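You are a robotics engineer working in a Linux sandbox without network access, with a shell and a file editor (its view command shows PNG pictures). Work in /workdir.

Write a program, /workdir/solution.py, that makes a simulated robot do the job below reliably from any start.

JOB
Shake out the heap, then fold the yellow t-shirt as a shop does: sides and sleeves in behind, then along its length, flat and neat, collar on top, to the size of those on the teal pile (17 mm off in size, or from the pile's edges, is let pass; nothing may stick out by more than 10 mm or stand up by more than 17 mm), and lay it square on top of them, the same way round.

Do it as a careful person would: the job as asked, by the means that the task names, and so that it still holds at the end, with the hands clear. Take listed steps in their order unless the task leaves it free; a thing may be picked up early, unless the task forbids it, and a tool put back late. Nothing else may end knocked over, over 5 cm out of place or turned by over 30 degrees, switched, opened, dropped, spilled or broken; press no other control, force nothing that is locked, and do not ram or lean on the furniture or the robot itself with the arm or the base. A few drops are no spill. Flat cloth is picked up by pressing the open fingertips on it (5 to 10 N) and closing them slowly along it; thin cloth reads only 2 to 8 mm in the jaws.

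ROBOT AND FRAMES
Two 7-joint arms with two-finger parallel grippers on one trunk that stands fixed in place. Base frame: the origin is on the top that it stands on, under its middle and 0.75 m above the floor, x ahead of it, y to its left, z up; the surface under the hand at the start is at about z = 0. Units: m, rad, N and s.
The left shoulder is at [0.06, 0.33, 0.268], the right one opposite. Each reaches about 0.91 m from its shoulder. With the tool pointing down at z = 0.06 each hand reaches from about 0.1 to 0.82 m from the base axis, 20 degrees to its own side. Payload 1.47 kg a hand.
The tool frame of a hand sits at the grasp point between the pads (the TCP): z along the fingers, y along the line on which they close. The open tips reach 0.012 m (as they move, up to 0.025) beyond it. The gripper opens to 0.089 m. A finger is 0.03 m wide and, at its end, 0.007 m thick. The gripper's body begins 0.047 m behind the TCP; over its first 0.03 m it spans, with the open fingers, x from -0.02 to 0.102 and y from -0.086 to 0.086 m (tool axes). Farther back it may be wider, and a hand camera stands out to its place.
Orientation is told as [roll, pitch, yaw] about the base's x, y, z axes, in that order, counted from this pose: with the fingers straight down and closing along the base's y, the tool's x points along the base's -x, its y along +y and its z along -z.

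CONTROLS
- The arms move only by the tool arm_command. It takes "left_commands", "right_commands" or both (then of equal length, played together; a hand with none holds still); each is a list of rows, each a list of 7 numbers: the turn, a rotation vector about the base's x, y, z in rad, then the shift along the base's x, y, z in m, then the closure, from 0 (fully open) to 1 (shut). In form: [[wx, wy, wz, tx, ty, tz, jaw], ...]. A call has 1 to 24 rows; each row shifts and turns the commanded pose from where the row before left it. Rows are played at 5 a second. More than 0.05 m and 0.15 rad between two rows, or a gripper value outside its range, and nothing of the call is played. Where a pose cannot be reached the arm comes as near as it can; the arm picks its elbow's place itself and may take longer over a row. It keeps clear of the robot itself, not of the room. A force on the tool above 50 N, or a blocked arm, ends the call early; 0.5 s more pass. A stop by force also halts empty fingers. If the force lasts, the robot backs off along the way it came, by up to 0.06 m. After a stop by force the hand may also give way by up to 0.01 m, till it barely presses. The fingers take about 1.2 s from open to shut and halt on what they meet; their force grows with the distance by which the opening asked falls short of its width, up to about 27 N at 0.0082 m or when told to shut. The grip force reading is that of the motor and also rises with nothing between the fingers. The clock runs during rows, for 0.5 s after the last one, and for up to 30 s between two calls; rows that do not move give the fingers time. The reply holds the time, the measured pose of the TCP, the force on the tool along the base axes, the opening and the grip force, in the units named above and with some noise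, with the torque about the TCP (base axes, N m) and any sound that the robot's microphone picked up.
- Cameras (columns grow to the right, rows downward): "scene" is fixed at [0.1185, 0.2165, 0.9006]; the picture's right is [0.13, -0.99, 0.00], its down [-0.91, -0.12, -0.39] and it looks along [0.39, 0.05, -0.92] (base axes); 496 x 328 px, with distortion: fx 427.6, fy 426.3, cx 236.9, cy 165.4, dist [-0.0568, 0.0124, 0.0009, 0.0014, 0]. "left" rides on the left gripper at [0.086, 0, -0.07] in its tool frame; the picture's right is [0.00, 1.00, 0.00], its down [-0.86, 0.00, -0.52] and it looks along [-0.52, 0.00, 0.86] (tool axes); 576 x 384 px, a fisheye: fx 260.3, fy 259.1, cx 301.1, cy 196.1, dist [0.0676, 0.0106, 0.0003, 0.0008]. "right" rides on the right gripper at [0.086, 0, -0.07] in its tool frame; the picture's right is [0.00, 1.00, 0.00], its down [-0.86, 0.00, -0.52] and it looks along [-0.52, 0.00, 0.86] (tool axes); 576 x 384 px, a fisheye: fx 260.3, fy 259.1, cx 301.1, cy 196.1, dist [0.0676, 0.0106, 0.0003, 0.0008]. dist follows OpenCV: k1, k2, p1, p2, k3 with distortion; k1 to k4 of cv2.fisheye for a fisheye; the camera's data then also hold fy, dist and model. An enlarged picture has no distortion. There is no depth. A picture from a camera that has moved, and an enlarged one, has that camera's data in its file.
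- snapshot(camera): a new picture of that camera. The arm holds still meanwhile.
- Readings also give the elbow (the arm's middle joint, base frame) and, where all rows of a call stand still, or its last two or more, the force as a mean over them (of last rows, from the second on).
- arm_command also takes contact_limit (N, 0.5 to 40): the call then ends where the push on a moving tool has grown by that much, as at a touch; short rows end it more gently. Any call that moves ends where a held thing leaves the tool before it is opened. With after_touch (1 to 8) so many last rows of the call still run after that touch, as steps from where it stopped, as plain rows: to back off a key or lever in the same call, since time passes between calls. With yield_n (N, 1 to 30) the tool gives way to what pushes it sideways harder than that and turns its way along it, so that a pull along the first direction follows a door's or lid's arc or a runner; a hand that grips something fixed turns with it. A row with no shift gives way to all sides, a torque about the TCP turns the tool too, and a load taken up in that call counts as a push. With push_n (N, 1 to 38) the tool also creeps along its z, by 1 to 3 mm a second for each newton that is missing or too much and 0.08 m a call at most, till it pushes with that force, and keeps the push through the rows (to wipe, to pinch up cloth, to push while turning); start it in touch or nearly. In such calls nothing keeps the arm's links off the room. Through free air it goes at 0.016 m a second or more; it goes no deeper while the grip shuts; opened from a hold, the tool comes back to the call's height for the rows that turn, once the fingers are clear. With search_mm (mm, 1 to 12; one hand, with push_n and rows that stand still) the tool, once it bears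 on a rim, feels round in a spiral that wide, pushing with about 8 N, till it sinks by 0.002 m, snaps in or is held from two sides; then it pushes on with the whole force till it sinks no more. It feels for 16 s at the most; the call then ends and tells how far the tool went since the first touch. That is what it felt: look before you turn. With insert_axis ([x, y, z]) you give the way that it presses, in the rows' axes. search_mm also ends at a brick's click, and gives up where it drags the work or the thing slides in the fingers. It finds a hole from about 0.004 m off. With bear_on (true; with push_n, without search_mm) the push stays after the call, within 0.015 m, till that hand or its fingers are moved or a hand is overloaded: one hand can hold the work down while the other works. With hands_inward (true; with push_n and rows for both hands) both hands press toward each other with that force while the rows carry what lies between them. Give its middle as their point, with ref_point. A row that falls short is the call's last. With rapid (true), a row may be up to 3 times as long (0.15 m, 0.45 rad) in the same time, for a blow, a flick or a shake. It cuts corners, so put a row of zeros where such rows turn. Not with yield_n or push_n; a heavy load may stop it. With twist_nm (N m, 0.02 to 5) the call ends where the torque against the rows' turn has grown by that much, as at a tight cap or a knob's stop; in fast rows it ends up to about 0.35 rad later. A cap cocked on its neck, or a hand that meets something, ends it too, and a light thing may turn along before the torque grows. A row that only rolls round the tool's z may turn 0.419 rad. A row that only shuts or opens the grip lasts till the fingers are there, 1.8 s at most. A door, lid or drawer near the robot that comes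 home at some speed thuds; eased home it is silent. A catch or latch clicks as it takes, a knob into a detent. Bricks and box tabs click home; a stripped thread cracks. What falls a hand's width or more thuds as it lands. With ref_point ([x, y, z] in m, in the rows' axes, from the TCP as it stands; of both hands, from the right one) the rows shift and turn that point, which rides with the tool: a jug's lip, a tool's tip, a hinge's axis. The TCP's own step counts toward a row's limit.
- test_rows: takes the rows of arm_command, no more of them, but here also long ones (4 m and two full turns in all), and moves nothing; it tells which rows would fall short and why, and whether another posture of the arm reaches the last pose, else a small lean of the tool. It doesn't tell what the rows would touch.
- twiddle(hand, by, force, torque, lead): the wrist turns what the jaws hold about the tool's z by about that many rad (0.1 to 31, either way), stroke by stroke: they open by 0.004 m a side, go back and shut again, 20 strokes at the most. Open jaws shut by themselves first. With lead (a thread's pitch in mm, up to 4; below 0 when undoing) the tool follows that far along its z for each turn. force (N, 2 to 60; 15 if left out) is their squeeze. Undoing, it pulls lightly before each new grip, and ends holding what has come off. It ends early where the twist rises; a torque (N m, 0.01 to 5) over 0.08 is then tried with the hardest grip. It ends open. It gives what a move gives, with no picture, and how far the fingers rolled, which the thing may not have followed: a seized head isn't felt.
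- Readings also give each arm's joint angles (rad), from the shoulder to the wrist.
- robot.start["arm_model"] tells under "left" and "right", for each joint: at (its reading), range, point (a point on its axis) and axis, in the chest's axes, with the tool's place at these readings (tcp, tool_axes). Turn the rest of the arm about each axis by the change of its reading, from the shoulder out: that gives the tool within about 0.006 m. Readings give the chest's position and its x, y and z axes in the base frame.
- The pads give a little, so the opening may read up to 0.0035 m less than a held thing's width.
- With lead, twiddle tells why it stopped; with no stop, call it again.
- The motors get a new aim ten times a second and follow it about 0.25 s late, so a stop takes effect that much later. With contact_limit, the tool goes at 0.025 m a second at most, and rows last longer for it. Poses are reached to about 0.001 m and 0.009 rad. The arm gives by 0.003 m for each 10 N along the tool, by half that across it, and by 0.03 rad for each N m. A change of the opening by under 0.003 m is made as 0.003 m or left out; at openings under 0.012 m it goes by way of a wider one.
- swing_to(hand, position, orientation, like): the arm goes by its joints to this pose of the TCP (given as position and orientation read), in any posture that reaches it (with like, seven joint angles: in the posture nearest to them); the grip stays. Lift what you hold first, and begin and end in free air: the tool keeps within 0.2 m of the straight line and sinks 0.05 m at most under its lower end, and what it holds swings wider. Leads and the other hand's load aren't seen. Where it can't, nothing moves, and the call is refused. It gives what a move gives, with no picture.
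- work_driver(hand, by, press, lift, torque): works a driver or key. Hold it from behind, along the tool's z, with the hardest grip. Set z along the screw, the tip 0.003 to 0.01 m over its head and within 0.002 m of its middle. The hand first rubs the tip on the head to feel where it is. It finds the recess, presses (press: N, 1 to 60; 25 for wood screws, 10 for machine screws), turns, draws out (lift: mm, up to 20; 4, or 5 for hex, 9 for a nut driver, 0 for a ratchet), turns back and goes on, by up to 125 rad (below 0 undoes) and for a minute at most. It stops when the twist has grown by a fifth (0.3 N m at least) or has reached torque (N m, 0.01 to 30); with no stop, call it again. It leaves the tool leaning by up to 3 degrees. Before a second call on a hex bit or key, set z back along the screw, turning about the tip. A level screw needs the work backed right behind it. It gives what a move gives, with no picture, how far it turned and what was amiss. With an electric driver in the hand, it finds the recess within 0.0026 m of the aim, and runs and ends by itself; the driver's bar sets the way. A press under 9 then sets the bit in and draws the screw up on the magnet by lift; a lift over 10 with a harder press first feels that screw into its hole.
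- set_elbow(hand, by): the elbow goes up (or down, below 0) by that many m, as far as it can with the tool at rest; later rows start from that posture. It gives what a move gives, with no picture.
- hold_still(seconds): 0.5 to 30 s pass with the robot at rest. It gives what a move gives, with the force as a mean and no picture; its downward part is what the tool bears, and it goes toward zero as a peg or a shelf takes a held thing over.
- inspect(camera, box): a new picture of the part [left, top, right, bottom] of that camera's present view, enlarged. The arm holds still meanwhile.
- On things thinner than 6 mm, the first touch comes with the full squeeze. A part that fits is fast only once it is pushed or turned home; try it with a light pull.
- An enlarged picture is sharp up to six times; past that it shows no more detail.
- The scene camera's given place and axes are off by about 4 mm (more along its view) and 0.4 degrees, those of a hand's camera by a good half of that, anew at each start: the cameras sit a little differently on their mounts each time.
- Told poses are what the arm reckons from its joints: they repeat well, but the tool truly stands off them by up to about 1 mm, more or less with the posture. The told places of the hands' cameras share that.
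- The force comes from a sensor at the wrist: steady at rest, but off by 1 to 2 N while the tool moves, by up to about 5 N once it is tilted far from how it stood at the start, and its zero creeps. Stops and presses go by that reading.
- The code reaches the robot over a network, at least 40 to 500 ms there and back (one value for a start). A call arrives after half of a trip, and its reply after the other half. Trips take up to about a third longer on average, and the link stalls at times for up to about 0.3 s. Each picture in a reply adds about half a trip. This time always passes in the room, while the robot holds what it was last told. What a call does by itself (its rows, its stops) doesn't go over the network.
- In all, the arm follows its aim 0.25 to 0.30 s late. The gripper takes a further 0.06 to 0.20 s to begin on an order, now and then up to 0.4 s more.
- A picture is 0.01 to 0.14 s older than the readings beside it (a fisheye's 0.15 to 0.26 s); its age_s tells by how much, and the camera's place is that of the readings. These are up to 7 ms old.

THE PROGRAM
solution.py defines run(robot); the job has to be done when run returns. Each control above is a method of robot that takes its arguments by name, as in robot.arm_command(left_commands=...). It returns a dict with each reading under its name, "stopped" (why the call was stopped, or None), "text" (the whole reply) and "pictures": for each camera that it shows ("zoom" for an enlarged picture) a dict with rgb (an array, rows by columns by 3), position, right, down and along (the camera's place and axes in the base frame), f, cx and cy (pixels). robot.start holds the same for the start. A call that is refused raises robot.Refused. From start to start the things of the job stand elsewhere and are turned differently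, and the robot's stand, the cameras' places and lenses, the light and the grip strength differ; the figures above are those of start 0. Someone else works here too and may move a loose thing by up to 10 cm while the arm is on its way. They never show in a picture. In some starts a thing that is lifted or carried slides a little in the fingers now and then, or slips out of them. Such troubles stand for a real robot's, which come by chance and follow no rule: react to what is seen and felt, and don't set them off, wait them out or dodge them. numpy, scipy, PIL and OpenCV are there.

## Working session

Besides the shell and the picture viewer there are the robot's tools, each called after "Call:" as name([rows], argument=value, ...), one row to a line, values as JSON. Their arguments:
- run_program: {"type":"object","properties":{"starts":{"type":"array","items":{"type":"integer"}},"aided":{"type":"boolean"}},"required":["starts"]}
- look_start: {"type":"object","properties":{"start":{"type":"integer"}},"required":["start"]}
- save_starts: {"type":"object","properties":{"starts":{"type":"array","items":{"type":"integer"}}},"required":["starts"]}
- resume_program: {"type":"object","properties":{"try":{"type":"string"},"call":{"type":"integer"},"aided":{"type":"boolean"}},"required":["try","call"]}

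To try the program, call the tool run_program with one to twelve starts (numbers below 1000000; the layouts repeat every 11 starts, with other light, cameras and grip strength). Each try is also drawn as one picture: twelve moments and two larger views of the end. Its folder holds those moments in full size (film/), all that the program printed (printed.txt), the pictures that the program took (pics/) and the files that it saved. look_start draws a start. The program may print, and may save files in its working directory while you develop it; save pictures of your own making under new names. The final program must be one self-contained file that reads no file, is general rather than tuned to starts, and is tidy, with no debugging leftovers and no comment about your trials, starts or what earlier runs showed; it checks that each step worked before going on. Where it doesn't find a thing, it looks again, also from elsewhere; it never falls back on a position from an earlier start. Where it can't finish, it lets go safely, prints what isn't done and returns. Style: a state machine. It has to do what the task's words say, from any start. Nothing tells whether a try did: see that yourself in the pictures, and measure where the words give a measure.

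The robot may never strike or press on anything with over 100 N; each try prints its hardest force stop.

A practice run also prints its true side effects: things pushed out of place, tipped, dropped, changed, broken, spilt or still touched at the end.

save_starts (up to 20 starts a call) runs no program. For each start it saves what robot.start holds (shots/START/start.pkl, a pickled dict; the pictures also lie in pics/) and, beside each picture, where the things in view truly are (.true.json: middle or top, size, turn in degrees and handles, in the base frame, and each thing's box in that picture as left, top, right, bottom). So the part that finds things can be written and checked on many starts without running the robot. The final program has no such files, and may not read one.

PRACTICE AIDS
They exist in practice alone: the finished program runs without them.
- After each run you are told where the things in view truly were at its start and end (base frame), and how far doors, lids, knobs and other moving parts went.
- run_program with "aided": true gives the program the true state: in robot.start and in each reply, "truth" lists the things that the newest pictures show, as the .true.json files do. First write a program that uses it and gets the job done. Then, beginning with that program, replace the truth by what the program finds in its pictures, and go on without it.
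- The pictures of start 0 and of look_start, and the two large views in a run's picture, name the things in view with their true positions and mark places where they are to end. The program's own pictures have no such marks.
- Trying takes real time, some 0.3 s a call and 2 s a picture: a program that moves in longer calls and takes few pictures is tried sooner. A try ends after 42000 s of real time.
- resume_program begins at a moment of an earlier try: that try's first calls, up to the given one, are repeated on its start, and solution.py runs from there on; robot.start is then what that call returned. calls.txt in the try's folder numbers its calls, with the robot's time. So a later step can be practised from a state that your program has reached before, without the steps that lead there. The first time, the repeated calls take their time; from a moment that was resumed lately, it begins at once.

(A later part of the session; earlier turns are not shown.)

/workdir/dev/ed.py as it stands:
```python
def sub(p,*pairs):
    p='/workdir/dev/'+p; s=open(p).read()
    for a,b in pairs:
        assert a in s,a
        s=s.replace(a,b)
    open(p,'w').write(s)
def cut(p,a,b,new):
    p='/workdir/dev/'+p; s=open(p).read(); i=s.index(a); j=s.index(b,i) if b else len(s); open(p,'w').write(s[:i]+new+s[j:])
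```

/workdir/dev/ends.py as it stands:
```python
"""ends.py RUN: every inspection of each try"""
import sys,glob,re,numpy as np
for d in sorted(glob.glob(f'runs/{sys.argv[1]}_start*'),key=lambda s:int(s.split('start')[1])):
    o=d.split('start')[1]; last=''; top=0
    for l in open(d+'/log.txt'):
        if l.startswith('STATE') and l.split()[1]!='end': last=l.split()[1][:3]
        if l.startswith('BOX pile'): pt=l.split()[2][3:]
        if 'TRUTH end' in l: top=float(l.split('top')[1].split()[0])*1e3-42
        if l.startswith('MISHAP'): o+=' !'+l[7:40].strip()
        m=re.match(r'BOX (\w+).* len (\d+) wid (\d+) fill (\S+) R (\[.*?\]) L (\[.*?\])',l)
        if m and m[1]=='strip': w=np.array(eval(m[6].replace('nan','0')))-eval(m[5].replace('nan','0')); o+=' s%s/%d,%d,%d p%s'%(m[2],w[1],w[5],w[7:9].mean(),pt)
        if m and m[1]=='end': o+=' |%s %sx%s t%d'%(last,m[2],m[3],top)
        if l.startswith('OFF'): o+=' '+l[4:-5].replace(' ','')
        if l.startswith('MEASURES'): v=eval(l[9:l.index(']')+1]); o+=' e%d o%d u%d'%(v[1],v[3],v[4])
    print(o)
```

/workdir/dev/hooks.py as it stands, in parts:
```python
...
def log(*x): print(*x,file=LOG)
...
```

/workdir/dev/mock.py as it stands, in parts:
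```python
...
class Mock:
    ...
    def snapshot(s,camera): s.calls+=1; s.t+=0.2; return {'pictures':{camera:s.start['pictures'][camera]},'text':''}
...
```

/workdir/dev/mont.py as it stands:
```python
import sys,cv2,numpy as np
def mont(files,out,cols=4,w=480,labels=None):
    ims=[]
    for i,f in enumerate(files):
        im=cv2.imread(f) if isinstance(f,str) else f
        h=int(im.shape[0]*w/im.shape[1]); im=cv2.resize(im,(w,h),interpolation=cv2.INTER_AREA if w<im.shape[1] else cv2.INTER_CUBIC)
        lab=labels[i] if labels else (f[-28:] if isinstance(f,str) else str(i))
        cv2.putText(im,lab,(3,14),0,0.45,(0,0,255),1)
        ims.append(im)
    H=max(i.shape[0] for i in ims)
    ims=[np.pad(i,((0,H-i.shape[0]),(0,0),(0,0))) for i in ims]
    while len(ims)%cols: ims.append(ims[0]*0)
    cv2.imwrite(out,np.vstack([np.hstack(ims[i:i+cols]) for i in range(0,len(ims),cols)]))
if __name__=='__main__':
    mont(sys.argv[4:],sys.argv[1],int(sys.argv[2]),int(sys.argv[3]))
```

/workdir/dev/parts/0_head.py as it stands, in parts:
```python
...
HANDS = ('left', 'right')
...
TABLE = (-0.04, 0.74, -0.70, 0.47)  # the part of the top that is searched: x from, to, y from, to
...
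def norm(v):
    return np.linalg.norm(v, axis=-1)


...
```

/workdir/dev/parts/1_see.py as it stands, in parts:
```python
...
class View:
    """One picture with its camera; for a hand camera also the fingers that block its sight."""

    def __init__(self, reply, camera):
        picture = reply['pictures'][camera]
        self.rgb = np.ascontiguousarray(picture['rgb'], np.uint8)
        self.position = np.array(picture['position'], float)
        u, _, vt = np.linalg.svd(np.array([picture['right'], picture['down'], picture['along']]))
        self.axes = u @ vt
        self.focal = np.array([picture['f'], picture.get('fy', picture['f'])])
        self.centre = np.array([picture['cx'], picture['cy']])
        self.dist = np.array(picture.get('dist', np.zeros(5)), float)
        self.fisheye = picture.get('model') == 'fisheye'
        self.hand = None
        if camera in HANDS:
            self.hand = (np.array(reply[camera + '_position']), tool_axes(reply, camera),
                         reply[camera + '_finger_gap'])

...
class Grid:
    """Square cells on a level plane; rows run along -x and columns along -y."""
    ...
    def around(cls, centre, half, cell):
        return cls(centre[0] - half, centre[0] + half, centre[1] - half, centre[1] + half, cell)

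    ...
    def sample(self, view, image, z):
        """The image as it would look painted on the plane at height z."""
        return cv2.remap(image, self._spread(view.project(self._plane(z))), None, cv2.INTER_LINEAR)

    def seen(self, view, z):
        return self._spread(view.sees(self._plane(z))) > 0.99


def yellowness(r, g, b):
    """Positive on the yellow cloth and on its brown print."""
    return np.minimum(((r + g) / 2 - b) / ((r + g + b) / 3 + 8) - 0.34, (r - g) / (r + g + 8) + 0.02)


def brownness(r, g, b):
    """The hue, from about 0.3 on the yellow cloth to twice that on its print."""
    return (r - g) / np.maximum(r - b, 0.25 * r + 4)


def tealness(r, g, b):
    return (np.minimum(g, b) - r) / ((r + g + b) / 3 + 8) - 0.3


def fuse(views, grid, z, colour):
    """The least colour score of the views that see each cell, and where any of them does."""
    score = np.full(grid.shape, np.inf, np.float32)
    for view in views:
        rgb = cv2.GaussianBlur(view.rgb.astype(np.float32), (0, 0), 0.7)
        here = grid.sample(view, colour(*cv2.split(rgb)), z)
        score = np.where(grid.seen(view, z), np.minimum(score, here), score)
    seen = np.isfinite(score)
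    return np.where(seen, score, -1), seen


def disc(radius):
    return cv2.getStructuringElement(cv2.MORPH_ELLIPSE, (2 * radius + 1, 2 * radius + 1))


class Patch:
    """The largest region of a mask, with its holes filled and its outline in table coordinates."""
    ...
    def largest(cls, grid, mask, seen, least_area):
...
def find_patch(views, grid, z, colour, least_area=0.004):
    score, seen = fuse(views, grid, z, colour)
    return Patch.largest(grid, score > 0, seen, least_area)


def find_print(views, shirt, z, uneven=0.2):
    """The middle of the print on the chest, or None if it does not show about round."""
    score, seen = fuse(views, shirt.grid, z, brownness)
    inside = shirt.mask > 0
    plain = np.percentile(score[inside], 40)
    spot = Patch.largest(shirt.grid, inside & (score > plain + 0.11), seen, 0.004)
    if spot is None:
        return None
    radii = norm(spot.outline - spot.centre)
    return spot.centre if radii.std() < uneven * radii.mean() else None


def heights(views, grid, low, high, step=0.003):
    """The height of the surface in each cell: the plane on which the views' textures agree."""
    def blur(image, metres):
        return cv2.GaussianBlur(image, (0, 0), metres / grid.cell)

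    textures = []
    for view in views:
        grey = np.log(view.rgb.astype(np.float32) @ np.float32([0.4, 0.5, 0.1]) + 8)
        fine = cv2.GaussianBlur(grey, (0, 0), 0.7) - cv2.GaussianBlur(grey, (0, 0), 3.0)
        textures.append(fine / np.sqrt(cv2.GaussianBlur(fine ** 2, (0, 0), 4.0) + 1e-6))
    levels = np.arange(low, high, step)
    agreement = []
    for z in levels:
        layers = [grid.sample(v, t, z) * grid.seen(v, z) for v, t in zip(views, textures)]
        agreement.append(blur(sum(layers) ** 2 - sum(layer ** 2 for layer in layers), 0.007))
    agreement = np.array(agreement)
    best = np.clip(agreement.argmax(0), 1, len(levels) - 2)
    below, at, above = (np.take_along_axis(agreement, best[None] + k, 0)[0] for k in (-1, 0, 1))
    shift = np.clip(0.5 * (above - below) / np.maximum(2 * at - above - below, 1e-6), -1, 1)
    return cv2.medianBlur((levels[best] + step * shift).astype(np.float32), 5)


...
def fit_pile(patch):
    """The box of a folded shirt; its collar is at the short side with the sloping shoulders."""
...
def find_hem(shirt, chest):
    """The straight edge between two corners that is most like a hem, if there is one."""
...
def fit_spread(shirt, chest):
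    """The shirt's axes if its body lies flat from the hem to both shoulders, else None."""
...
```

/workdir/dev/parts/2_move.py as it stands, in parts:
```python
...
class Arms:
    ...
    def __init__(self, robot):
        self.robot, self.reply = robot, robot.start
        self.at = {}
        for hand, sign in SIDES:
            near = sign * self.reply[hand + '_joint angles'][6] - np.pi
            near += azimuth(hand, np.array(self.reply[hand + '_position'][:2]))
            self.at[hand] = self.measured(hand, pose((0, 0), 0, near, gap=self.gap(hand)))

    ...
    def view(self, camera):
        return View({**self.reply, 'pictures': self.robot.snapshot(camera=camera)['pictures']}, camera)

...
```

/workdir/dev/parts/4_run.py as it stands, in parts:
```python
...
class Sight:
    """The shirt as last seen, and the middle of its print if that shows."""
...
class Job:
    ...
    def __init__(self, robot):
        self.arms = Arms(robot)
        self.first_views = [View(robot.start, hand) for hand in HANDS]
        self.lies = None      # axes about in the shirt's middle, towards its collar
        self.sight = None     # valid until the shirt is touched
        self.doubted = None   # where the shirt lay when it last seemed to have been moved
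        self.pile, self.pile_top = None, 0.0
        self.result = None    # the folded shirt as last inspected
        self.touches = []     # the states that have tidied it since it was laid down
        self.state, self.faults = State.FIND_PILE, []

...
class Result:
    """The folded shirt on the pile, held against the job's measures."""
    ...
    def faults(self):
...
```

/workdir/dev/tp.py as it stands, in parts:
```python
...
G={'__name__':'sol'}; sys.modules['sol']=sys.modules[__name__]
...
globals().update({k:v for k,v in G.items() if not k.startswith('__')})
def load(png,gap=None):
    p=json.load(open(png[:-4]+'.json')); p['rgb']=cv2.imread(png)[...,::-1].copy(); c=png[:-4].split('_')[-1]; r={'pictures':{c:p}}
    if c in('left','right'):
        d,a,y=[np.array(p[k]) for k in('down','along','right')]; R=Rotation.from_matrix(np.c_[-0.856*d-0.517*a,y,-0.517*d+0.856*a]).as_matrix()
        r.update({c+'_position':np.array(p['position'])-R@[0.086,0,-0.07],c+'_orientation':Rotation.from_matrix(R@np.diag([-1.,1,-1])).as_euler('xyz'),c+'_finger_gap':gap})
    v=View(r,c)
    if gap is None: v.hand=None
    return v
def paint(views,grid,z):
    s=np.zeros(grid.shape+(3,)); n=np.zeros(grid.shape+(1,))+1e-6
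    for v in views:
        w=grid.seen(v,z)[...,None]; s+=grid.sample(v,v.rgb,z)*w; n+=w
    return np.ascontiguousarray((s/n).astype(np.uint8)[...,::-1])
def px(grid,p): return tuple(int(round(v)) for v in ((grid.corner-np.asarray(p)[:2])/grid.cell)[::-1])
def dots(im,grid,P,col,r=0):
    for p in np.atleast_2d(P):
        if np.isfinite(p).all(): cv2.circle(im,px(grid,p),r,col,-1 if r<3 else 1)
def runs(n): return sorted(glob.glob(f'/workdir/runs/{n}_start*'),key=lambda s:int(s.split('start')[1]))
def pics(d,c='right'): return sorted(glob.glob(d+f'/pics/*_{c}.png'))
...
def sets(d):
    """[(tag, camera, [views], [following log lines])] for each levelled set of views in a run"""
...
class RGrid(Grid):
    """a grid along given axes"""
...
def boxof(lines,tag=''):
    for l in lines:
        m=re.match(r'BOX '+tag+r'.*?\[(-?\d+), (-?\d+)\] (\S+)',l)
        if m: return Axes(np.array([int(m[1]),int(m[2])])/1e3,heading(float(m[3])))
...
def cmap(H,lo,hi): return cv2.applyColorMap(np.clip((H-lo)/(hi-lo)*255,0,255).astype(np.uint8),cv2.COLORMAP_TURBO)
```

```bash
cd /workdir/dev; cat > col.py <<'E'
from tp import *
import os
g=Grid(0.1,0.66,-0.6,0.4,0.01)
def tab(v):
    c=g.sample(v,v.rgb,0)[g.seen(v,0)].astype(float)+1
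    q=c/c.mean(1,keepdims=True); ok=(np.ptp(q,axis=1)<0.36)&(c.mean(1)>35)
    return np.median(q[ok],0)
P=lambda a,ps=(2,50,98): ' '.join('%.2f'%np.percentile(a,p) for p in ps)
for n in range(100,112):
    d=f'/workdir/runs/024_start{n}'; w=tab(load(pics(d,'left')[0],0.0888)); S=sets(d)
    pile=[s for s in S if s[0]=='pile'][-1]; ax=boxof(pile[3]); v=pile[2][1]
    G1=RGrid(ax,0.08,0.08,0.002); o=f'{n} {w.round(2)}'
    for bal in(1,w):
        r,gg,b=cv2.split(G1.sample(v,cv2.GaussianBlur((v.rgb/bal).astype(np.float32),(0,0),.7),0.042)); o+=' | teal '+P(tealness(r,gg,b)+.3)
    e=[s for s in S if s[0]=='end'][-1]; v=e[2][2]; G1=RGrid(ax,0.1,0.075,0.002)
    for bal in(1,w):
        r,gg,b=cv2.split(G1.sample(v,cv2.GaussianBlur((v.rgb/bal).astype(np.float32),(0,0),.7),0.07)); br=brownness(r,gg,b); pl=np.percentile(br,40); pr=cv2.erode((br>pl+.11).astype(np.uint8),disc(2))>0
        y=((r+gg)/2-b)/((r+gg+b)/3+8); h=(r-gg)/(r+gg+8)
        if bal is w: o+=' | yel '+P(y[br<pl+.05])+' h '+P(h[br<pl+.05],(2,50))+' br %.2f'%pl
        o+=' | print '+P(y[pr],(2,50))+(' h '+P(h[pr],(50,))+' br '+P(br[pr],(5,50)) if bal is w else '')
    print(o)
E
python3 col.py
```

```text
100 [1.02 1.   0.98] | teal 0.36 0.41 0.45 | teal 0.37 0.42 0.45 | print 0.43 0.47 | yel 0.01 0.68 0.71 h 0.00 0.13 br 0.36 | print 0.40 0.44 h 0.18 br 0.61 0.63
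101 [1.01 1.   0.99] | teal 0.36 0.41 0.45 | teal 0.37 0.41 0.45 | print 0.43 0.46 | yel 0.19 0.68 0.70 h 0.05 0.13 br 0.36 | print 0.42 0.45 h 0.19 br 0.62 0.63
102 [1.01 1.01 0.97] | teal 0.36 0.42 0.46 | teal 0.36 0.41 0.45 | print 0.43 0.48 | yel 0.21 0.69 0.72 h 0.06 0.13 br 0.37 | print 0.40 0.45 h 0.19 br 0.61 0.63
103 [1.01 1.03 0.95] | teal 0.33 0.39 0.43 | teal 0.36 0.41 0.44 | print 0.49 0.53 | yel 0.15 0.70 0.73 h 0.04 0.13 br 0.36 | print 0.44 0.48 h 0.20 br 0.60 0.62
104 [1.05 1.   0.95] | teal 0.28 0.36 0.40 | teal 0.35 0.41 0.44 | print 0.51 0.55 | yel 0.07 0.70 0.75 h 0.02 0.13 br 0.37 | print 0.44 0.49 h 0.20 br 0.62 0.63
105 [1.02 1.01 0.97] | teal 0.33 0.39 0.43 | teal 0.35 0.40 0.44 | print 0.48 0.52 | yel 0.09 0.70 0.74 h 0.02 0.13 br 0.37 | print 0.46 0.49 h 0.20 br 0.61 0.63
106 [1.   1.01 0.99] | teal 0.36 0.42 0.45 | teal 0.36 0.41 0.44 | print 0.42 0.48 | yel 0.05 0.69 0.73 h 0.01 0.13 br 0.37 | print 0.41 0.47 h 0.19 br 0.62 0.63
107 [0.99 1.01 0.99] | teal 0.38 0.44 0.47 | teal 0.37 0.42 0.46 | print 0.42 0.46 | yel 0.11 0.68 0.72 h 0.02 0.13 br 0.36 | print 0.42 0.46 h 0.19 br 0.61 0.63
108 [1.02 1.01 0.97] | teal 0.37 0.41 0.45 | teal 0.37 0.42 0.45 | print 0.45 0.48 | yel 0.14 0.67 0.70 h 0.04 0.12 br 0.36 | print 0.43 0.45 h 0.19 br 0.61 0.63
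109 [1.01 1.02 0.97] | teal 0.34 0.40 0.44 | teal 0.36 0.41 0.44 | print 0.49 0.52 | yel 0.03 0.70 0.73 h 0.01 0.13 br 0.37 | print 0.46 0.49 h 0.20 br 0.62 0.63
110 [1.02 1.   0.99] | teal 0.34 0.40 0.43 | teal 0.36 0.41 0.44 | print 0.46 0.48 | yel 0.13 0.68 0.71 h 0.02 0.13 br 0.36 | print 0.44 0.47 h 0.19 br 0.62 0.63
111 [0.93 1.03 1.05] | teal 0.43 0.48 0.52 | teal 0.36 0.42 0.45 | print 0.39 0.41 | yel 0.11 0.68 0.71 h 0.03 0.14 br 0.39 | print 0.44 0.46 h 0.19 br 0.61 0.63
```

```bash
cd /workdir/dev; cat > t6.py <<'E'
from tp import *
ims=[];lab=[]
for run,n in(('024',106),('023',105),('024',111)):
    d=f'/workdir/runs/{run}_start{n}'; S=sets(d); ax=boxof([s for s in S if s[0]=='pile'][-1][3]); e=[s for s in S if s[0]=='end'][-1]; g=RGrid(ax,0.15,0.125,0.001)
    v=e[2][2]; ims.append(paint([v],g,0.065)); lab.append(f'{run}/{n}')
    sc,_=fuse([v],g,0.065,yellowness); ims.append(cmap(sc,-0.15,0.15)); lab.append('yellowness')
mont(ims,'/workdir/view/a.png',6,250,lab)
E
python3 t6.py
```

```text
(no output)
```

View /workdir/view/a.png

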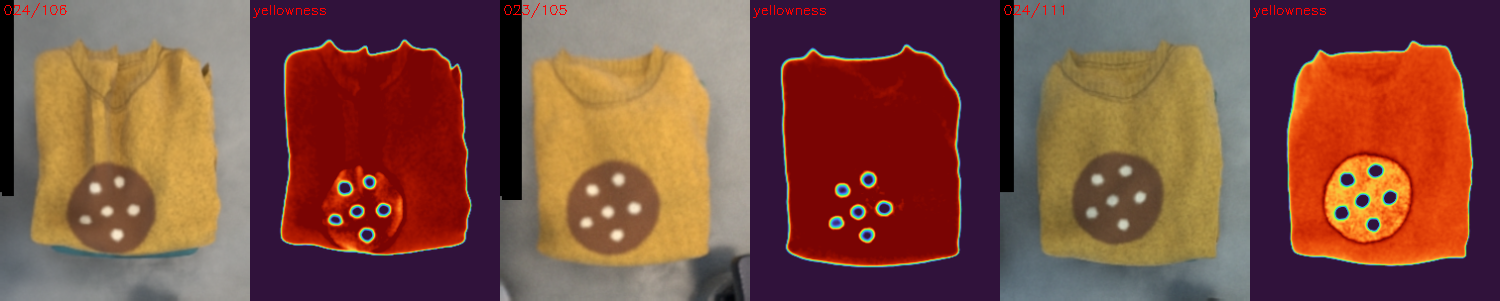

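```bash
cd /workdir/dev; mkdir -p bak024; cp parts/* bak024/; cat > /tmp/e.py <<'E'
import sys; sys.path.insert(0,'/workdir/dev')
from ed import *
sub('parts/1_see.py',
("def __init__(self, reply, camera):","def __init__(self, reply, camera, cast=1.0):"),
("self.rgb = np.ascontiguousarray(picture['rgb'], np.uint8)","self.rgb = np.ascontiguousarray(np.divide(picture['rgb'], cast), np.float32)"),
("cv2.GaussianBlur(view.rgb.astype(np.float32), (0, 0), 0.7)","cv2.GaussianBlur(view.rgb, (0, 0), 0.7)"),
("np.log(view.rgb.astype(np.float32) @","np.log(view.rgb @"))
cut('parts/1_see.py',"def yellowness","def fuse",'''def colour_cast(view):
    """The colour in which the grey table shows, as factors on red, green and blue."""
    grid = Grid(*TABLE, 0.01)
    colours = grid.sample(view, view.rgb, 0)[grid.seen(view, 0)] + 1
    casts = colours / colours.mean(1, keepdims=True)
    return np.median(casts[(np.ptp(casts, axis=1) < 0.36) & (colours.mean(1) > 35)], 0)


def yellowness(r, g, b):
    """Positive on the yellow cloth and on its brown print."""
    return np.minimum(((r + g) / 2 - b) / ((r + g + b) / 3 + 8) - 0.3, (r - g) / (r + g + 8) - 0.02)


def brownness(r, g, b):
    """Positive on the print alone."""
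    return np.minimum((r - g) / np.maximum(r - b, 0.25 * r + 4) - 0.49, yellowness(r, g, b))


def tealness(r, g, b):
    return (np.minimum(g, b) - r) / ((r + g + b) / 3 + 8) - 0.25


''')
cut('parts/1_see.py',"def find_print","def heights",'''def find_print(views, shirt, z, uneven=0.2):
    """The middle of the print on the chest, or None if it does not show about round."""
    spot = find_patch(views, Grid.around(shirt.centre, 0.25, 0.002), z, brownness)
    if spot is None:
        return None
    radii = norm(spot.outline - spot.centre)
    return spot.centre if radii.std() < uneven * radii.mean() else None


''')
sub('parts/2_move.py',
("        self.at = {}\n","        self.casts = {hand: colour_cast(View(robot.start, hand)) for hand in HANDS}\n        self.knocks = 0\n        self.at = {}\n"),
("        return View({**self.reply, 'pictures': self.robot.snapshot(camera=camera)['pictures']}, camera)",
 "        pictures = self.robot.snapshot(camera=camera)['pictures']\n        return View({**self.reply, 'pictures': pictures}, camera, self.casts[camera])"))
sub('parts/4_run.py',("[View(robot.start, hand) for hand in HANDS]","[View(robot.start, hand, self.arms.casts[hand]) for hand in HANDS]"))
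sub('tp.py',("    v=View(r,c)\n","    v=View(r,c,1.0 if raw or c=='scene' else cast_of(png.rsplit('/',1)[0],c))\n"),("def load(png,gap=None):","import functools\n@functools.lru_cache(None)\ndef cast_of(d,c): return colour_cast(load(f'{d}/000_{c}.png',0.0888,True))\ndef load(png,gap=None,raw=False):"),
("(s/n).astype(np.uint8)","(s/n).clip(0,255).astype(np.uint8)"))
E
python3 /tmp/e.py; cat > t6.py <<'E'
from tp import *
G['log']=lambda *a: OUT.append(a[1:]); G['mm']=lambda v: int(round(v*1e3))
for d in runs('024')+runs('023')[4:6]:
    S=sets(d); o=d[-3:]; OUT=[]
    for t,c,V,L in S:
        if t=='pile':
            ax=boxof(L)
            if not ax: continue
            grid=Grid.around(ax.origin,0.24,0.0015); p=find_patch(V,grid,0.03,tealness,0.02); top=float(np.median(heights(V,Grid.around(p.centre,0.06,0.0015),0,0.12)))
            pile=fit_pile(find_patch(V,grid,top-0.01,tealness,0.01)); o+=' P%.0fx%.0f'%tuple(pile.size*1e3); pile=replace(pile,length=pile.length+.005,width=pile.width+.005); top+=.005
        elif t in('flat','sides','length','shake'):
            sh=find_patch(V,Grid(*TABLE),0.004,yellowness); ch=find_print(V,sh,0.004); o+=' %s%s'%(t[:2],'-' if ch is None else '+')
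            if t=='flat': o+='h' if find_hem(sh,ch) else '!'
            if t=='sides': o+='s' if fit_spread(sh,ch) else '!'
    t,c,V,L=S[-1]
    if t=='end':
        sh=find_patch(V,Grid(*TABLE),top+0.002,yellowness); R=Result(Sight(V,sh,None),pile,top); f=R.faults(); o+=' %.0fx%.0f '%tuple(R.box.size*1e3)+str(OUT)+str(f)
    print(o)
E
python3 t6.py
```

```text
100 P223x184 sh- fl+h si+s P223x184 le+ 226x195 [([6, 4, 0, 4, 11], 'peak', 35)][]
101 P222x184 sh- fl-h si+s P222x184 le- 237x194 [([10, 12, 0, 3, 7], 'peak', 29)][]
102 P222x185 sh- fl+h si+s P222x184 le+ 242x201 [([15, 13, 0, 4, 7], 'peak', 31)][]
103 P222x185 sh- fl-h si+s P223x185 le+ 238x202 [([12, 16, 0, 5, 6], 'peak', 31)][]
104 P221x183 sh- fl+h si+s P220x181 le+ 231x200 [([13, 8, 0, 5, 6], 'peak', 29)][]
105 P221x183 sh- fl+h si+s P221x183 le+ le- 246x197 [([19, 9, 0, 5, 6], 'peak', 31)]['its size is off by 19 mm']
106 P222x183 sh- fl+h si+s P222x184 le- 229x194 [([5, 8, 0, 5, 6], 'peak', 32)][]
107 P222x183 sh- fl+h si+s P223x184 le+ 230x199 [([10, 9, 0, 4, 6], 'peak', 29)][]
108 P222x183 sh- fl+h si+s P223x183 le- 240x196 [([12, 13, 0, 2, 8], 'peak', 30)][]
109 P222x184 sh- fl+h si+s P222x184 le+ 235x195 [([8, 9, 0, 2, 6], 'peak', 29)][]
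110 P221x183 sh- fl+h si+s P221x183 le+ 234x191 [([8, 16, 0, 3, 9], 'peak', 32)][]
111 P223x185 sh- fl-h si+s P223x184 le- 246x198 [([19, 14, 0, 4, 5], 'peak', 28)]['its size is off by 19 mm']
104 P221x182 sh- fl-h si+s P221x183 le- 247x185 [([21, 15, 0, 6, 11], 'peak', 38)]['its size is off by 21 mm']
105 P222x184 sh- fl+h si+s P221x183 le- le- 236x187 [([10, 7, 0, 6, 20], 'peak', 46)]['a part stands up by 20 mm']
```

```bash
cd /workdir/dev; cat > t7.py <<'E'
from tp import *
ims=[];lab=[]
for n,tag in((101,'flat'),(101,'length'),(111,'length'),(108,'length')):
    d=f'/workdir/runs/024_start{n}'; t,c,V,L=[s for s in sets(d) if s[0]==tag][0]
    sh=find_patch(V,Grid(*TABLE),0.004,yellowness); g=Grid.around(sh.centre,0.25,0.002)
    ims.append(paint(V,g,0.004)); lab.append(f'{n} {tag}'); sc,_=fuse(V,g,0.004,brownness); im=cmap(sc,-0.15,0.15); ims.append(im)
    p=find_patch(V,g,0.004,brownness,0.001); r=norm(p.outline-p.centre); lab.append('%.4f %.2f'%(p.area,r.std()/r.mean())); dots(im,g,p.outline,(255,255,255))
mont(ims,'/workdir/view/a.png',4,330,lab)
E
python3 t7.py
```

```text
(no output)
```

View /workdir/view/a.png

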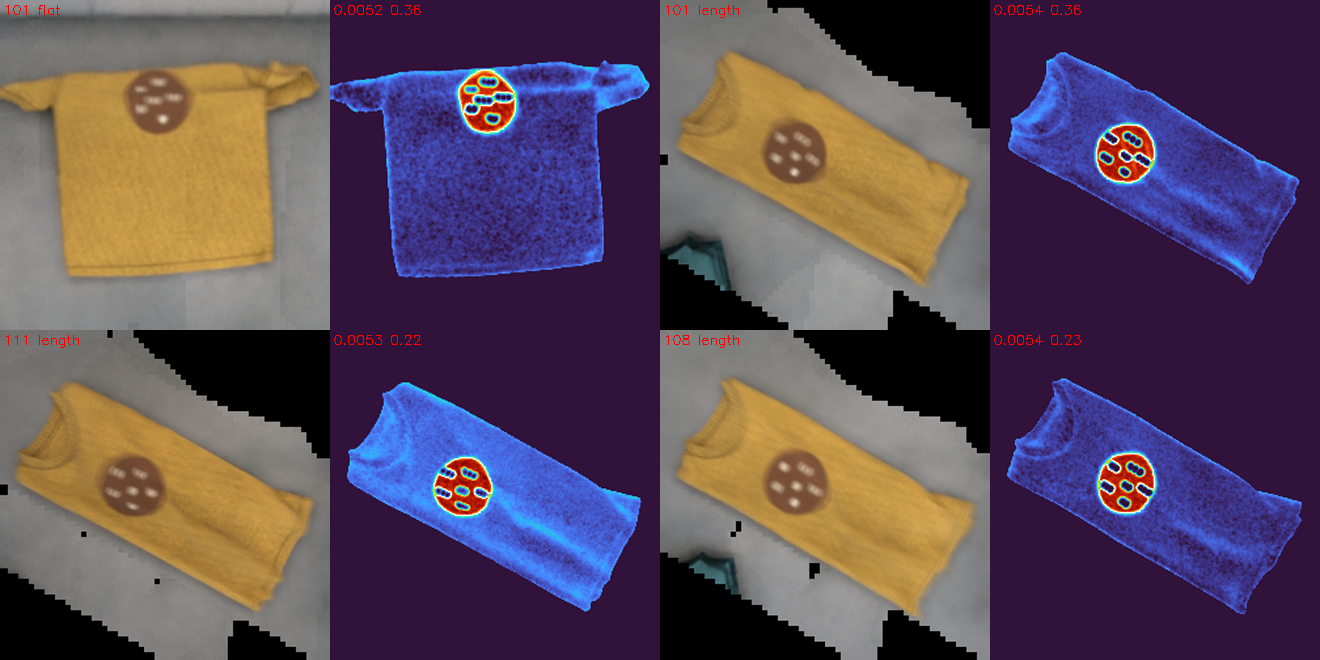

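```bash
cd /workdir/dev; cat > /tmp/e.py <<'E'
import sys; sys.path.insert(0,'/workdir/dev')
from ed import *
sub('parts/1_see.py',("""    spot = find_patch(views, Grid.around(shirt.centre, 0.25, 0.002), z, brownness)
""","""    grid = Grid.around(shirt.centre, 0.25, 0.002)
    score, seen = fuse(views, grid, z, brownness)
    undotted = cv2.morphologyEx(cv2.medianBlur(np.uint8(score > 0), 3), cv2.MORPH_CLOSE, disc(6))
    spot = Patch.largest(grid, undotted, seen, 0.003)
"""))
E
python3 /tmp/e.py; python3 t6.py | cut -c1-70; cat > t7.py <<'E'
from tp import *
import os
for n in sorted(map(int,os.listdir('/workdir/shots'))):
    d=f'/workdir/shots/{n}/pics/'; V=[load(d+f'000_{c}.png',0.0888) for c in HANDS]; th=[t for c in('left','right','scene') for t in json.load(open(d+f'000_{c}.true.json'))['things']]; o=[]
    for col,name in((tealness,'teal'),(yellowness,'yellow')):
        ps=[find_patch([v],Grid(*TABLE,0.004),0.02,col) for v in V]; p=max(filter(None,ps),key=lambda p:p.area,default=None); c=[t['centre'][:2] for t in th if name in t['name']][0]
        o+=[p.area if p else 0,norm(p.centre-c) if p else 9]
    if o[0]<0.014 or o[1]>0.06 or o[2]<0.014 or o[3]>0.04: print(n,np.round(o,3))
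E
python3 t7.py
```

```text
100 P223x184 sh- fl+h si+s P223x184 le+ 226x195 [([6, 4, 0, 4, 11], 'p
101 P222x184 sh- fl+h si+s P222x184 le+ 237x194 [([10, 12, 0, 3, 7], '
102 P222x185 sh- fl+h si+s P222x184 le+ 242x201 [([15, 13, 0, 4, 7], '
103 P222x185 sh- fl+h si+s P223x185 le+ 238x202 [([12, 16, 0, 5, 6], '
104 P221x183 sh- fl+h si+s P220x181 le+ 231x200 [([13, 8, 0, 5, 6], 'p
105 P221x183 sh- fl+h si+s P221x183 le+ le+ 246x197 [([19, 9, 0, 5, 6]
106 P222x183 sh- fl+h si+s P222x184 le+ 229x194 [([5, 8, 0, 5, 6], 'pe
107 P222x183 sh- fl+h si+s P223x184 le+ 230x199 [([10, 9, 0, 4, 6], 'p
108 P222x183 sh- fl+h si+s P223x183 le+ 240x196 [([12, 13, 0, 2, 8], '
109 P222x184 sh- fl+h si+s P222x184 le+ 235x195 [([8, 9, 0, 2, 6], 'pe
110 P221x183 sh- fl+h si+s P221x183 le+ 234x191 [([8, 16, 0, 3, 9], 'p
111 P223x185 sh- fl+h si+s P223x184 le+ 246x198 [([19, 14, 0, 4, 5], '
104 P221x182 sh- fl+h si+s P221x183 le+ 247x185 [([21, 15, 0, 6, 11], 
105 P222x184 sh- fl+h si+s P221x183 le+ le+ 236x187 [([10, 7, 0, 6, 20
0 [0.008 0.078 0.032 0.013]
1 [0.012 0.072 0.032 0.011]
5 [0.011 0.071 0.032 0.014]
8 [0.008 0.086 0.031 0.006]
10 [0.006 0.083 0.031 0.003]
12 [0.015 0.064 0.033 0.01 ]
14 [0.012 0.065 0.035 0.012]
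16 [0.    9.    0.034 0.016]
17 [0.012 0.063 0.033 0.012]
19 [0.007 0.082 0.033 0.011]
101 [0.012 0.066 0.035 0.017]
102 [0.    9.    0.034 0.011]
104 [0.009 0.075 0.032 0.015]
105 [0.01  0.068 0.032 0.008]
106 [0.009 0.078 0.034 0.006]
111 [0.    9.    0.032 0.012]
200 [0.008 0.079 0.031 0.002]
204 [0.01  0.075 0.033 0.007]
205 [0.015 0.06  0.031 0.003]
206 [0.006 0.086 0.035 0.013]
207 [0.008 0.079 0.033 0.009]
209 [0.013 0.061 0.032 0.012]
211 [0.011 0.068 0.034 0.012]
212 [0.007 0.085 0.035 0.01 ]
214 [0.007 0.082 0.03  0.006]
215 [0.011 0.068 0.032 0.008]
216 [0.012 0.07  0.021 0.033]
217 [0.    9.    0.035 0.016]
220 [0.014 0.061 0.036 0.016]
223 [0.01  0.073 0.034 0.013]
224 [0.01  0.073 0.033 0.007]
228 [0.011 0.072 0.034 0.01 ]
231 [0.013 0.06  0.035 0.016]
232 [0.011 0.066 0.032 0.009]
233 [0.011 0.072 0.032 0.012]
234 [0.012 0.063 0.035 0.017]
236 [0.014 0.061 0.035 0.018]
237 [0.011 0.07  0.033 0.011]
238 [0.005 0.087 0.033 0.014]
239 [0.01  0.071 0.032 0.01 ]
```

```bash
cd /workdir; python3 dev/ends.py 024; python3 dev/hem.py 024 2>&1 | head -14; cat dev/lay.py | head -30
```

```text
100 s440/166,181,183 p436 |len 225x217 t35 [0,3]1.4 e19 o8 u9 |nud 225x195 t36 [0,1]1.2 e4 o4 u11 !an arm cannot reach its way !an arm cannot reach its way !an arm cannot reach its way !an arm cannot reach its way !an arm cannot reach its way !an arm cannot reach its way !an arm cannot reach its way !an arm cannot reach its way !an arm cannot reach its way !an arm cannot reach its way !an arm cannot reach its way
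101 s432/169,172,171 p414 |len 232x210 t40 [7,1]1.1 e12 o8 u13 |nud 232x190 t42 [7,0]0.2 e10 o7 u16 |pat 234x199 t32 [7,-1]0.3 e11 o5 u9 |nud 234x188 t38 [7,-2]-1.5 e12 o7 u14 |pat 236x198 t31 [7,-2]-1.1 e13 o5 u8 |nud 239x190 t38 [8,2]3.1 e13 o5 u16 |pat 237x193 t30 [8,-1]0.3 e12 o3 u7
102 s444/166,178,179 p401 |len 225x206 t40 [7,3]3.0 e15 o6 u12 |nud 224x194 t39 [6,3]-1.4 e7 o6 u11 |pat 239x203 t37 [3,2]0.6 e9 o5 u10 |nud 238x192 t37 [3,2]-0.2 e8 o5 u10 |pat 241x202 t31 [4,2]1.1 e11 o4 u8 |nud 239x193 t34 [4,-2]-2.9 e10 o4 u10 |pat 242x201 t31 [5,2]0.2 e13 o5 u7
103 s428/182,187,187 p407 |len 227x224 t40 [12,1]-0.2 e18 o5 u15 |nud 235x197 t42 [13,2]-1.2 e19 o2 u17 |pat 238x208 t32 [12,2]-0.1 e17 o5 u9 |nud 238x196 t39 [11,2]-1.8 e16 o5 u14 |pat 241x207 t29 [13,4]-1.6 e19 o5 u7 |nud 237x193 t40 [10,4]0.6 e15 o7 u15 |pat 238x202 t29 [11,5]0.4 e17 o5 u6
104 s440/172,178,179 p426 |len 223x224 t38 [4,-3]-2.1 e24 o11 u11 |nud 226x192 t41 [5,-1]-0.5 e8 o5 u13 |pat 229x210 t33 [5,-4]-1.5 e18 o8 u7 |nud 231x189 t40 [6,1]1.4 e11 o4 u15 |pat 230x203 t33 [6,-2]0.2 e12 o6 u7 |nud 232x184 t41 [6,1]-0.5 e12 o6 u15 |pat 231x201 t33 [5,-1]-0.2 e11 o6 u6
105 s432/191,184,186 p387 |len 237x211 t41 [-1,4]2.6 e18 o5 u8 |nud 242x197 t41 [0,6]-2.1 e9 o7 u14 |pat 244x205 t31 [-1,4]0.1 e12 o5 u6 |nud 244x191 t37 [-1,2]-0.8 e10 o10 u12 |pat 244x199 t31 [-1,3]-0.9 e10 o5 u6 |nud 246x187 t35 [-1,2]2.4 e11 o10 u10 |pat 246x197 t29 [0,4]1.5 e10 o5 u6
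106 s431/180,183,184 p409 |len 223x228 t34 [8,-1]0.2 e21 o9 u9 |nud 226x197 t43 [8,-2]1.0 e8 o6 u15 |pat 227x205 t31 [8,-3]-0.6 e12 o4 u7 |nud 229x193 t41 [7,-1]2.3 e8 o10 u14 |pat 229x194 t32 [7,-2]0.9 e8 o5 u6
107 s436/175,183,180 p419 |len 226x208 t39 [6,2]1.4 e12 o4 u14 |nud 225x194 t41 [6,2]1.4 e8 o4 u15 |pat 228x201 t36 [7,3]1.7 e9 o4 u8 |nud 226x195 t37 [7,-1]-0.9 e8 o3 u12 |pat 227x199 t32 [7,2]1.2 e7 o3 u7 |nud 230x193 t38 [7,-2]-1.4 e7 o3 u13 |pat 230x199 t30 [8,1]0.6 e9 o4 u6
108 s431/180,176,175 p433 |len 236x204 t40 [8,4]3.6 e17 o5 u9 |nud 240x189 t40 [7,2]-1.0 e14 o3 u11 |pat 240x196 t33 [6,0]0.1 e13 o2 u8
109 s439/171,179,179 p419 |len 219x213 t38 [5,-4]-1.5 e18 o7 u11 |nud 220x197 t41 [5,-3]-0.8 e9 o7 u12 |pat 232x198 t33 [2,-6]-3.5 e11 o4 u6 |nud 231x193 t37 [3,-2]-1.3 e3 o6 u12 |pat 235x195 t29 [3,-4]-2.9 e9 o2 u6
110 s435/176,175,173 p401 |len 225x198 t41 [10,0]0.0 e11 o6 u13 |nud 229x188 t42 [10,-1]-0.6 e13 o9 u17 |pat 234x191 t37 [11,-2]-0.9 e16 o3 u9
111 s434/178,175,175 p388 |len 238x213 t39 [5,1]1.5 e13 o7 u10 |nud 239x197 t38 [2,-9]0.2 e13 o4 u11 |pat 247x208 t37 [4,-11]-2.3 e20 o6 u6 |nud 243x192 t38 [0,-3]3.5 e10 o4 u13 |pat 246x203 t37 [4,-8]-1.7 e15 o6 u5 |nud 244x191 t36 [1,-1]4.1 e11 o4 u12 |pat 244x196 t37 [3,-5]1.4 e11 o5 u5
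024 100 hemlen [193 209] necklen 210 | hem [71 84] [ 34 -39] neck 103 fold -113 tip 114 W 218 sp 0.45  g [6.6, 6.6, 6.3, 6.3]
024 101 hemlen [197 198] necklen 212 | hem [68 74] [ 37 -33] neck 103 fold -109 tip 123 W 210 sp 0.45  g [7.3, 7.3, 6.7, 6.7]
024 102 hemlen [183 214] necklen 208 | hem [72 77] [ 65 -49] neck 106 fold -104 tip 118 W 208 sp 0.45  g [6.8, 7.6, 6.4, 7.2]
024 103 hemlen [195 194] necklen 211 | hem [83 56] [ 49 -66] neck 110 fold -102 tip 126 W 223 sp 0.6  g [6.7, 6.4, 6.7, 5.9]
024 104 hemlen [197 199] necklen 211 | hem [75 84] [ 31 -57] neck 102 fold -108 tip 115 W 222 sp 0.6  g [7.2, 7.6, 6.8, 7.2]
024 105 hemlen [197 188] necklen 212 | hem [65 54] [ 31 -74] neck 100 fold -118 tip 117 W 212 sp 0.6  g [7.2, 7.2, 6.4, 6.4]
024 106 hemlen [194 205] necklen 205 | hem [93 87] [ 51 -97] neck 105 fold -104 tip 120 W 228 sp 0.45  g [7.9, 7.2, 7.2, 6.8]
024 107 hemlen [204 204] necklen 209 | hem [92 78] [ 93 -57] neck 102 fold -106 tip 118 W 209 sp 0.45  g [6.5, 7.6, 5.6, 7.2]
024 108 hemlen [186 202] necklen 214 | hem [54 55] [ 22 -44] neck 111 fold -111 tip 124 W 209 sp 0.45  g [6.8, 6.8, 6.4, 6.4]
024 109 hemlen [205 210] necklen 211 | hem [84 84] [ 31 -46] neck 102 fold -105 tip 113 W 213 sp 0.6  g [7.3, 7.5, 6.8, 6.5]
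024 110 hemlen [197 192] necklen 214 | hem [67 62] [ 41 -44] neck 109 fold -104 tip 122 W 198 sp 0.6  g [7.2, 6.7, 6.7, 6.4]
024 111 hemlen [204 204] necklen 210 | hem [63 51] [ 27 -44] neck 109 fold -115 tip 126 W 213 sp 0.6  g [7.9, 7.2, 7.6, 6.8]
"""lay.py N..: planned rows of the lay: leans and the lowest ball over the pile"""
import sys; sys.path.insert(0,'dev')
exec(open('dev/fake.py').read()); S0=g['Spy'].__init__; P0=g['Arms']._play; V=os.environ.get('V')
for n in map(int,sys.argv[1:]):
    rng=np.random.default_rng(n); m=Mock(n,False); rows=[]
    def init(s,r): S0(s,r); m.spy=s
    g['Spy'].__init__=init
    def play(a,track,hands,o): rows.extend((m.spy.tag,r) for r in track); P0(a,track,hands,o)
    g['Arms']._play=play
    with contextlib.redirect_stdout(io.StringIO()): g['run'](m)
    P=[t for t in m.start['truth'] if t['name'].startswith('folded')][0]; ax=Ax(A(P['centre'][:2]),hd(np.radians(P['yaw']+90))); W={}; last=None
    for tag,r in rows:
        o=''
        for h in('left','right'):
            q=r[h]; c,rad=g['balls'](h,q,q[None,4:6]); c=c[0]; e=np.maximum(np.c_[np.abs(ax.local(c[:,:2]))-[.115,.095],c[:,2]-(.072 if tag in('nudge','pat','end') or tag=='length' and q[6]<.05 else .042)],0); d=np.linalg.norm(e,axis=1)-rad
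            if d.min()<W.get((tag,h),(9,))[0]: W[tag,h]=(d.min(),d.argmin())
            o+=' %s %s z%.0f lean(%.2f %.2f) yaw %.2f d%.0f#%d'%(h[0],np.round(ax.local(q[:2])*1e3).astype(int),q[2]*1e3,q[4:6]@ax.up,q[4:6]@g['left_of'](ax.up),q[3]-g['angle'](ax.up),d.min()*1e3,d.argmin())
        if V and tag=='length' and r['left'][6]<.05 and np.abs(ax.local(r['left'][:2])).max()<.17 and o!=last: print(o); last=o
    print(n,*['%s %s %.0f#%d;'%(t,h[0],d*1e3,k) for (t,h),(d,k) in W.items() if d<.02])
```

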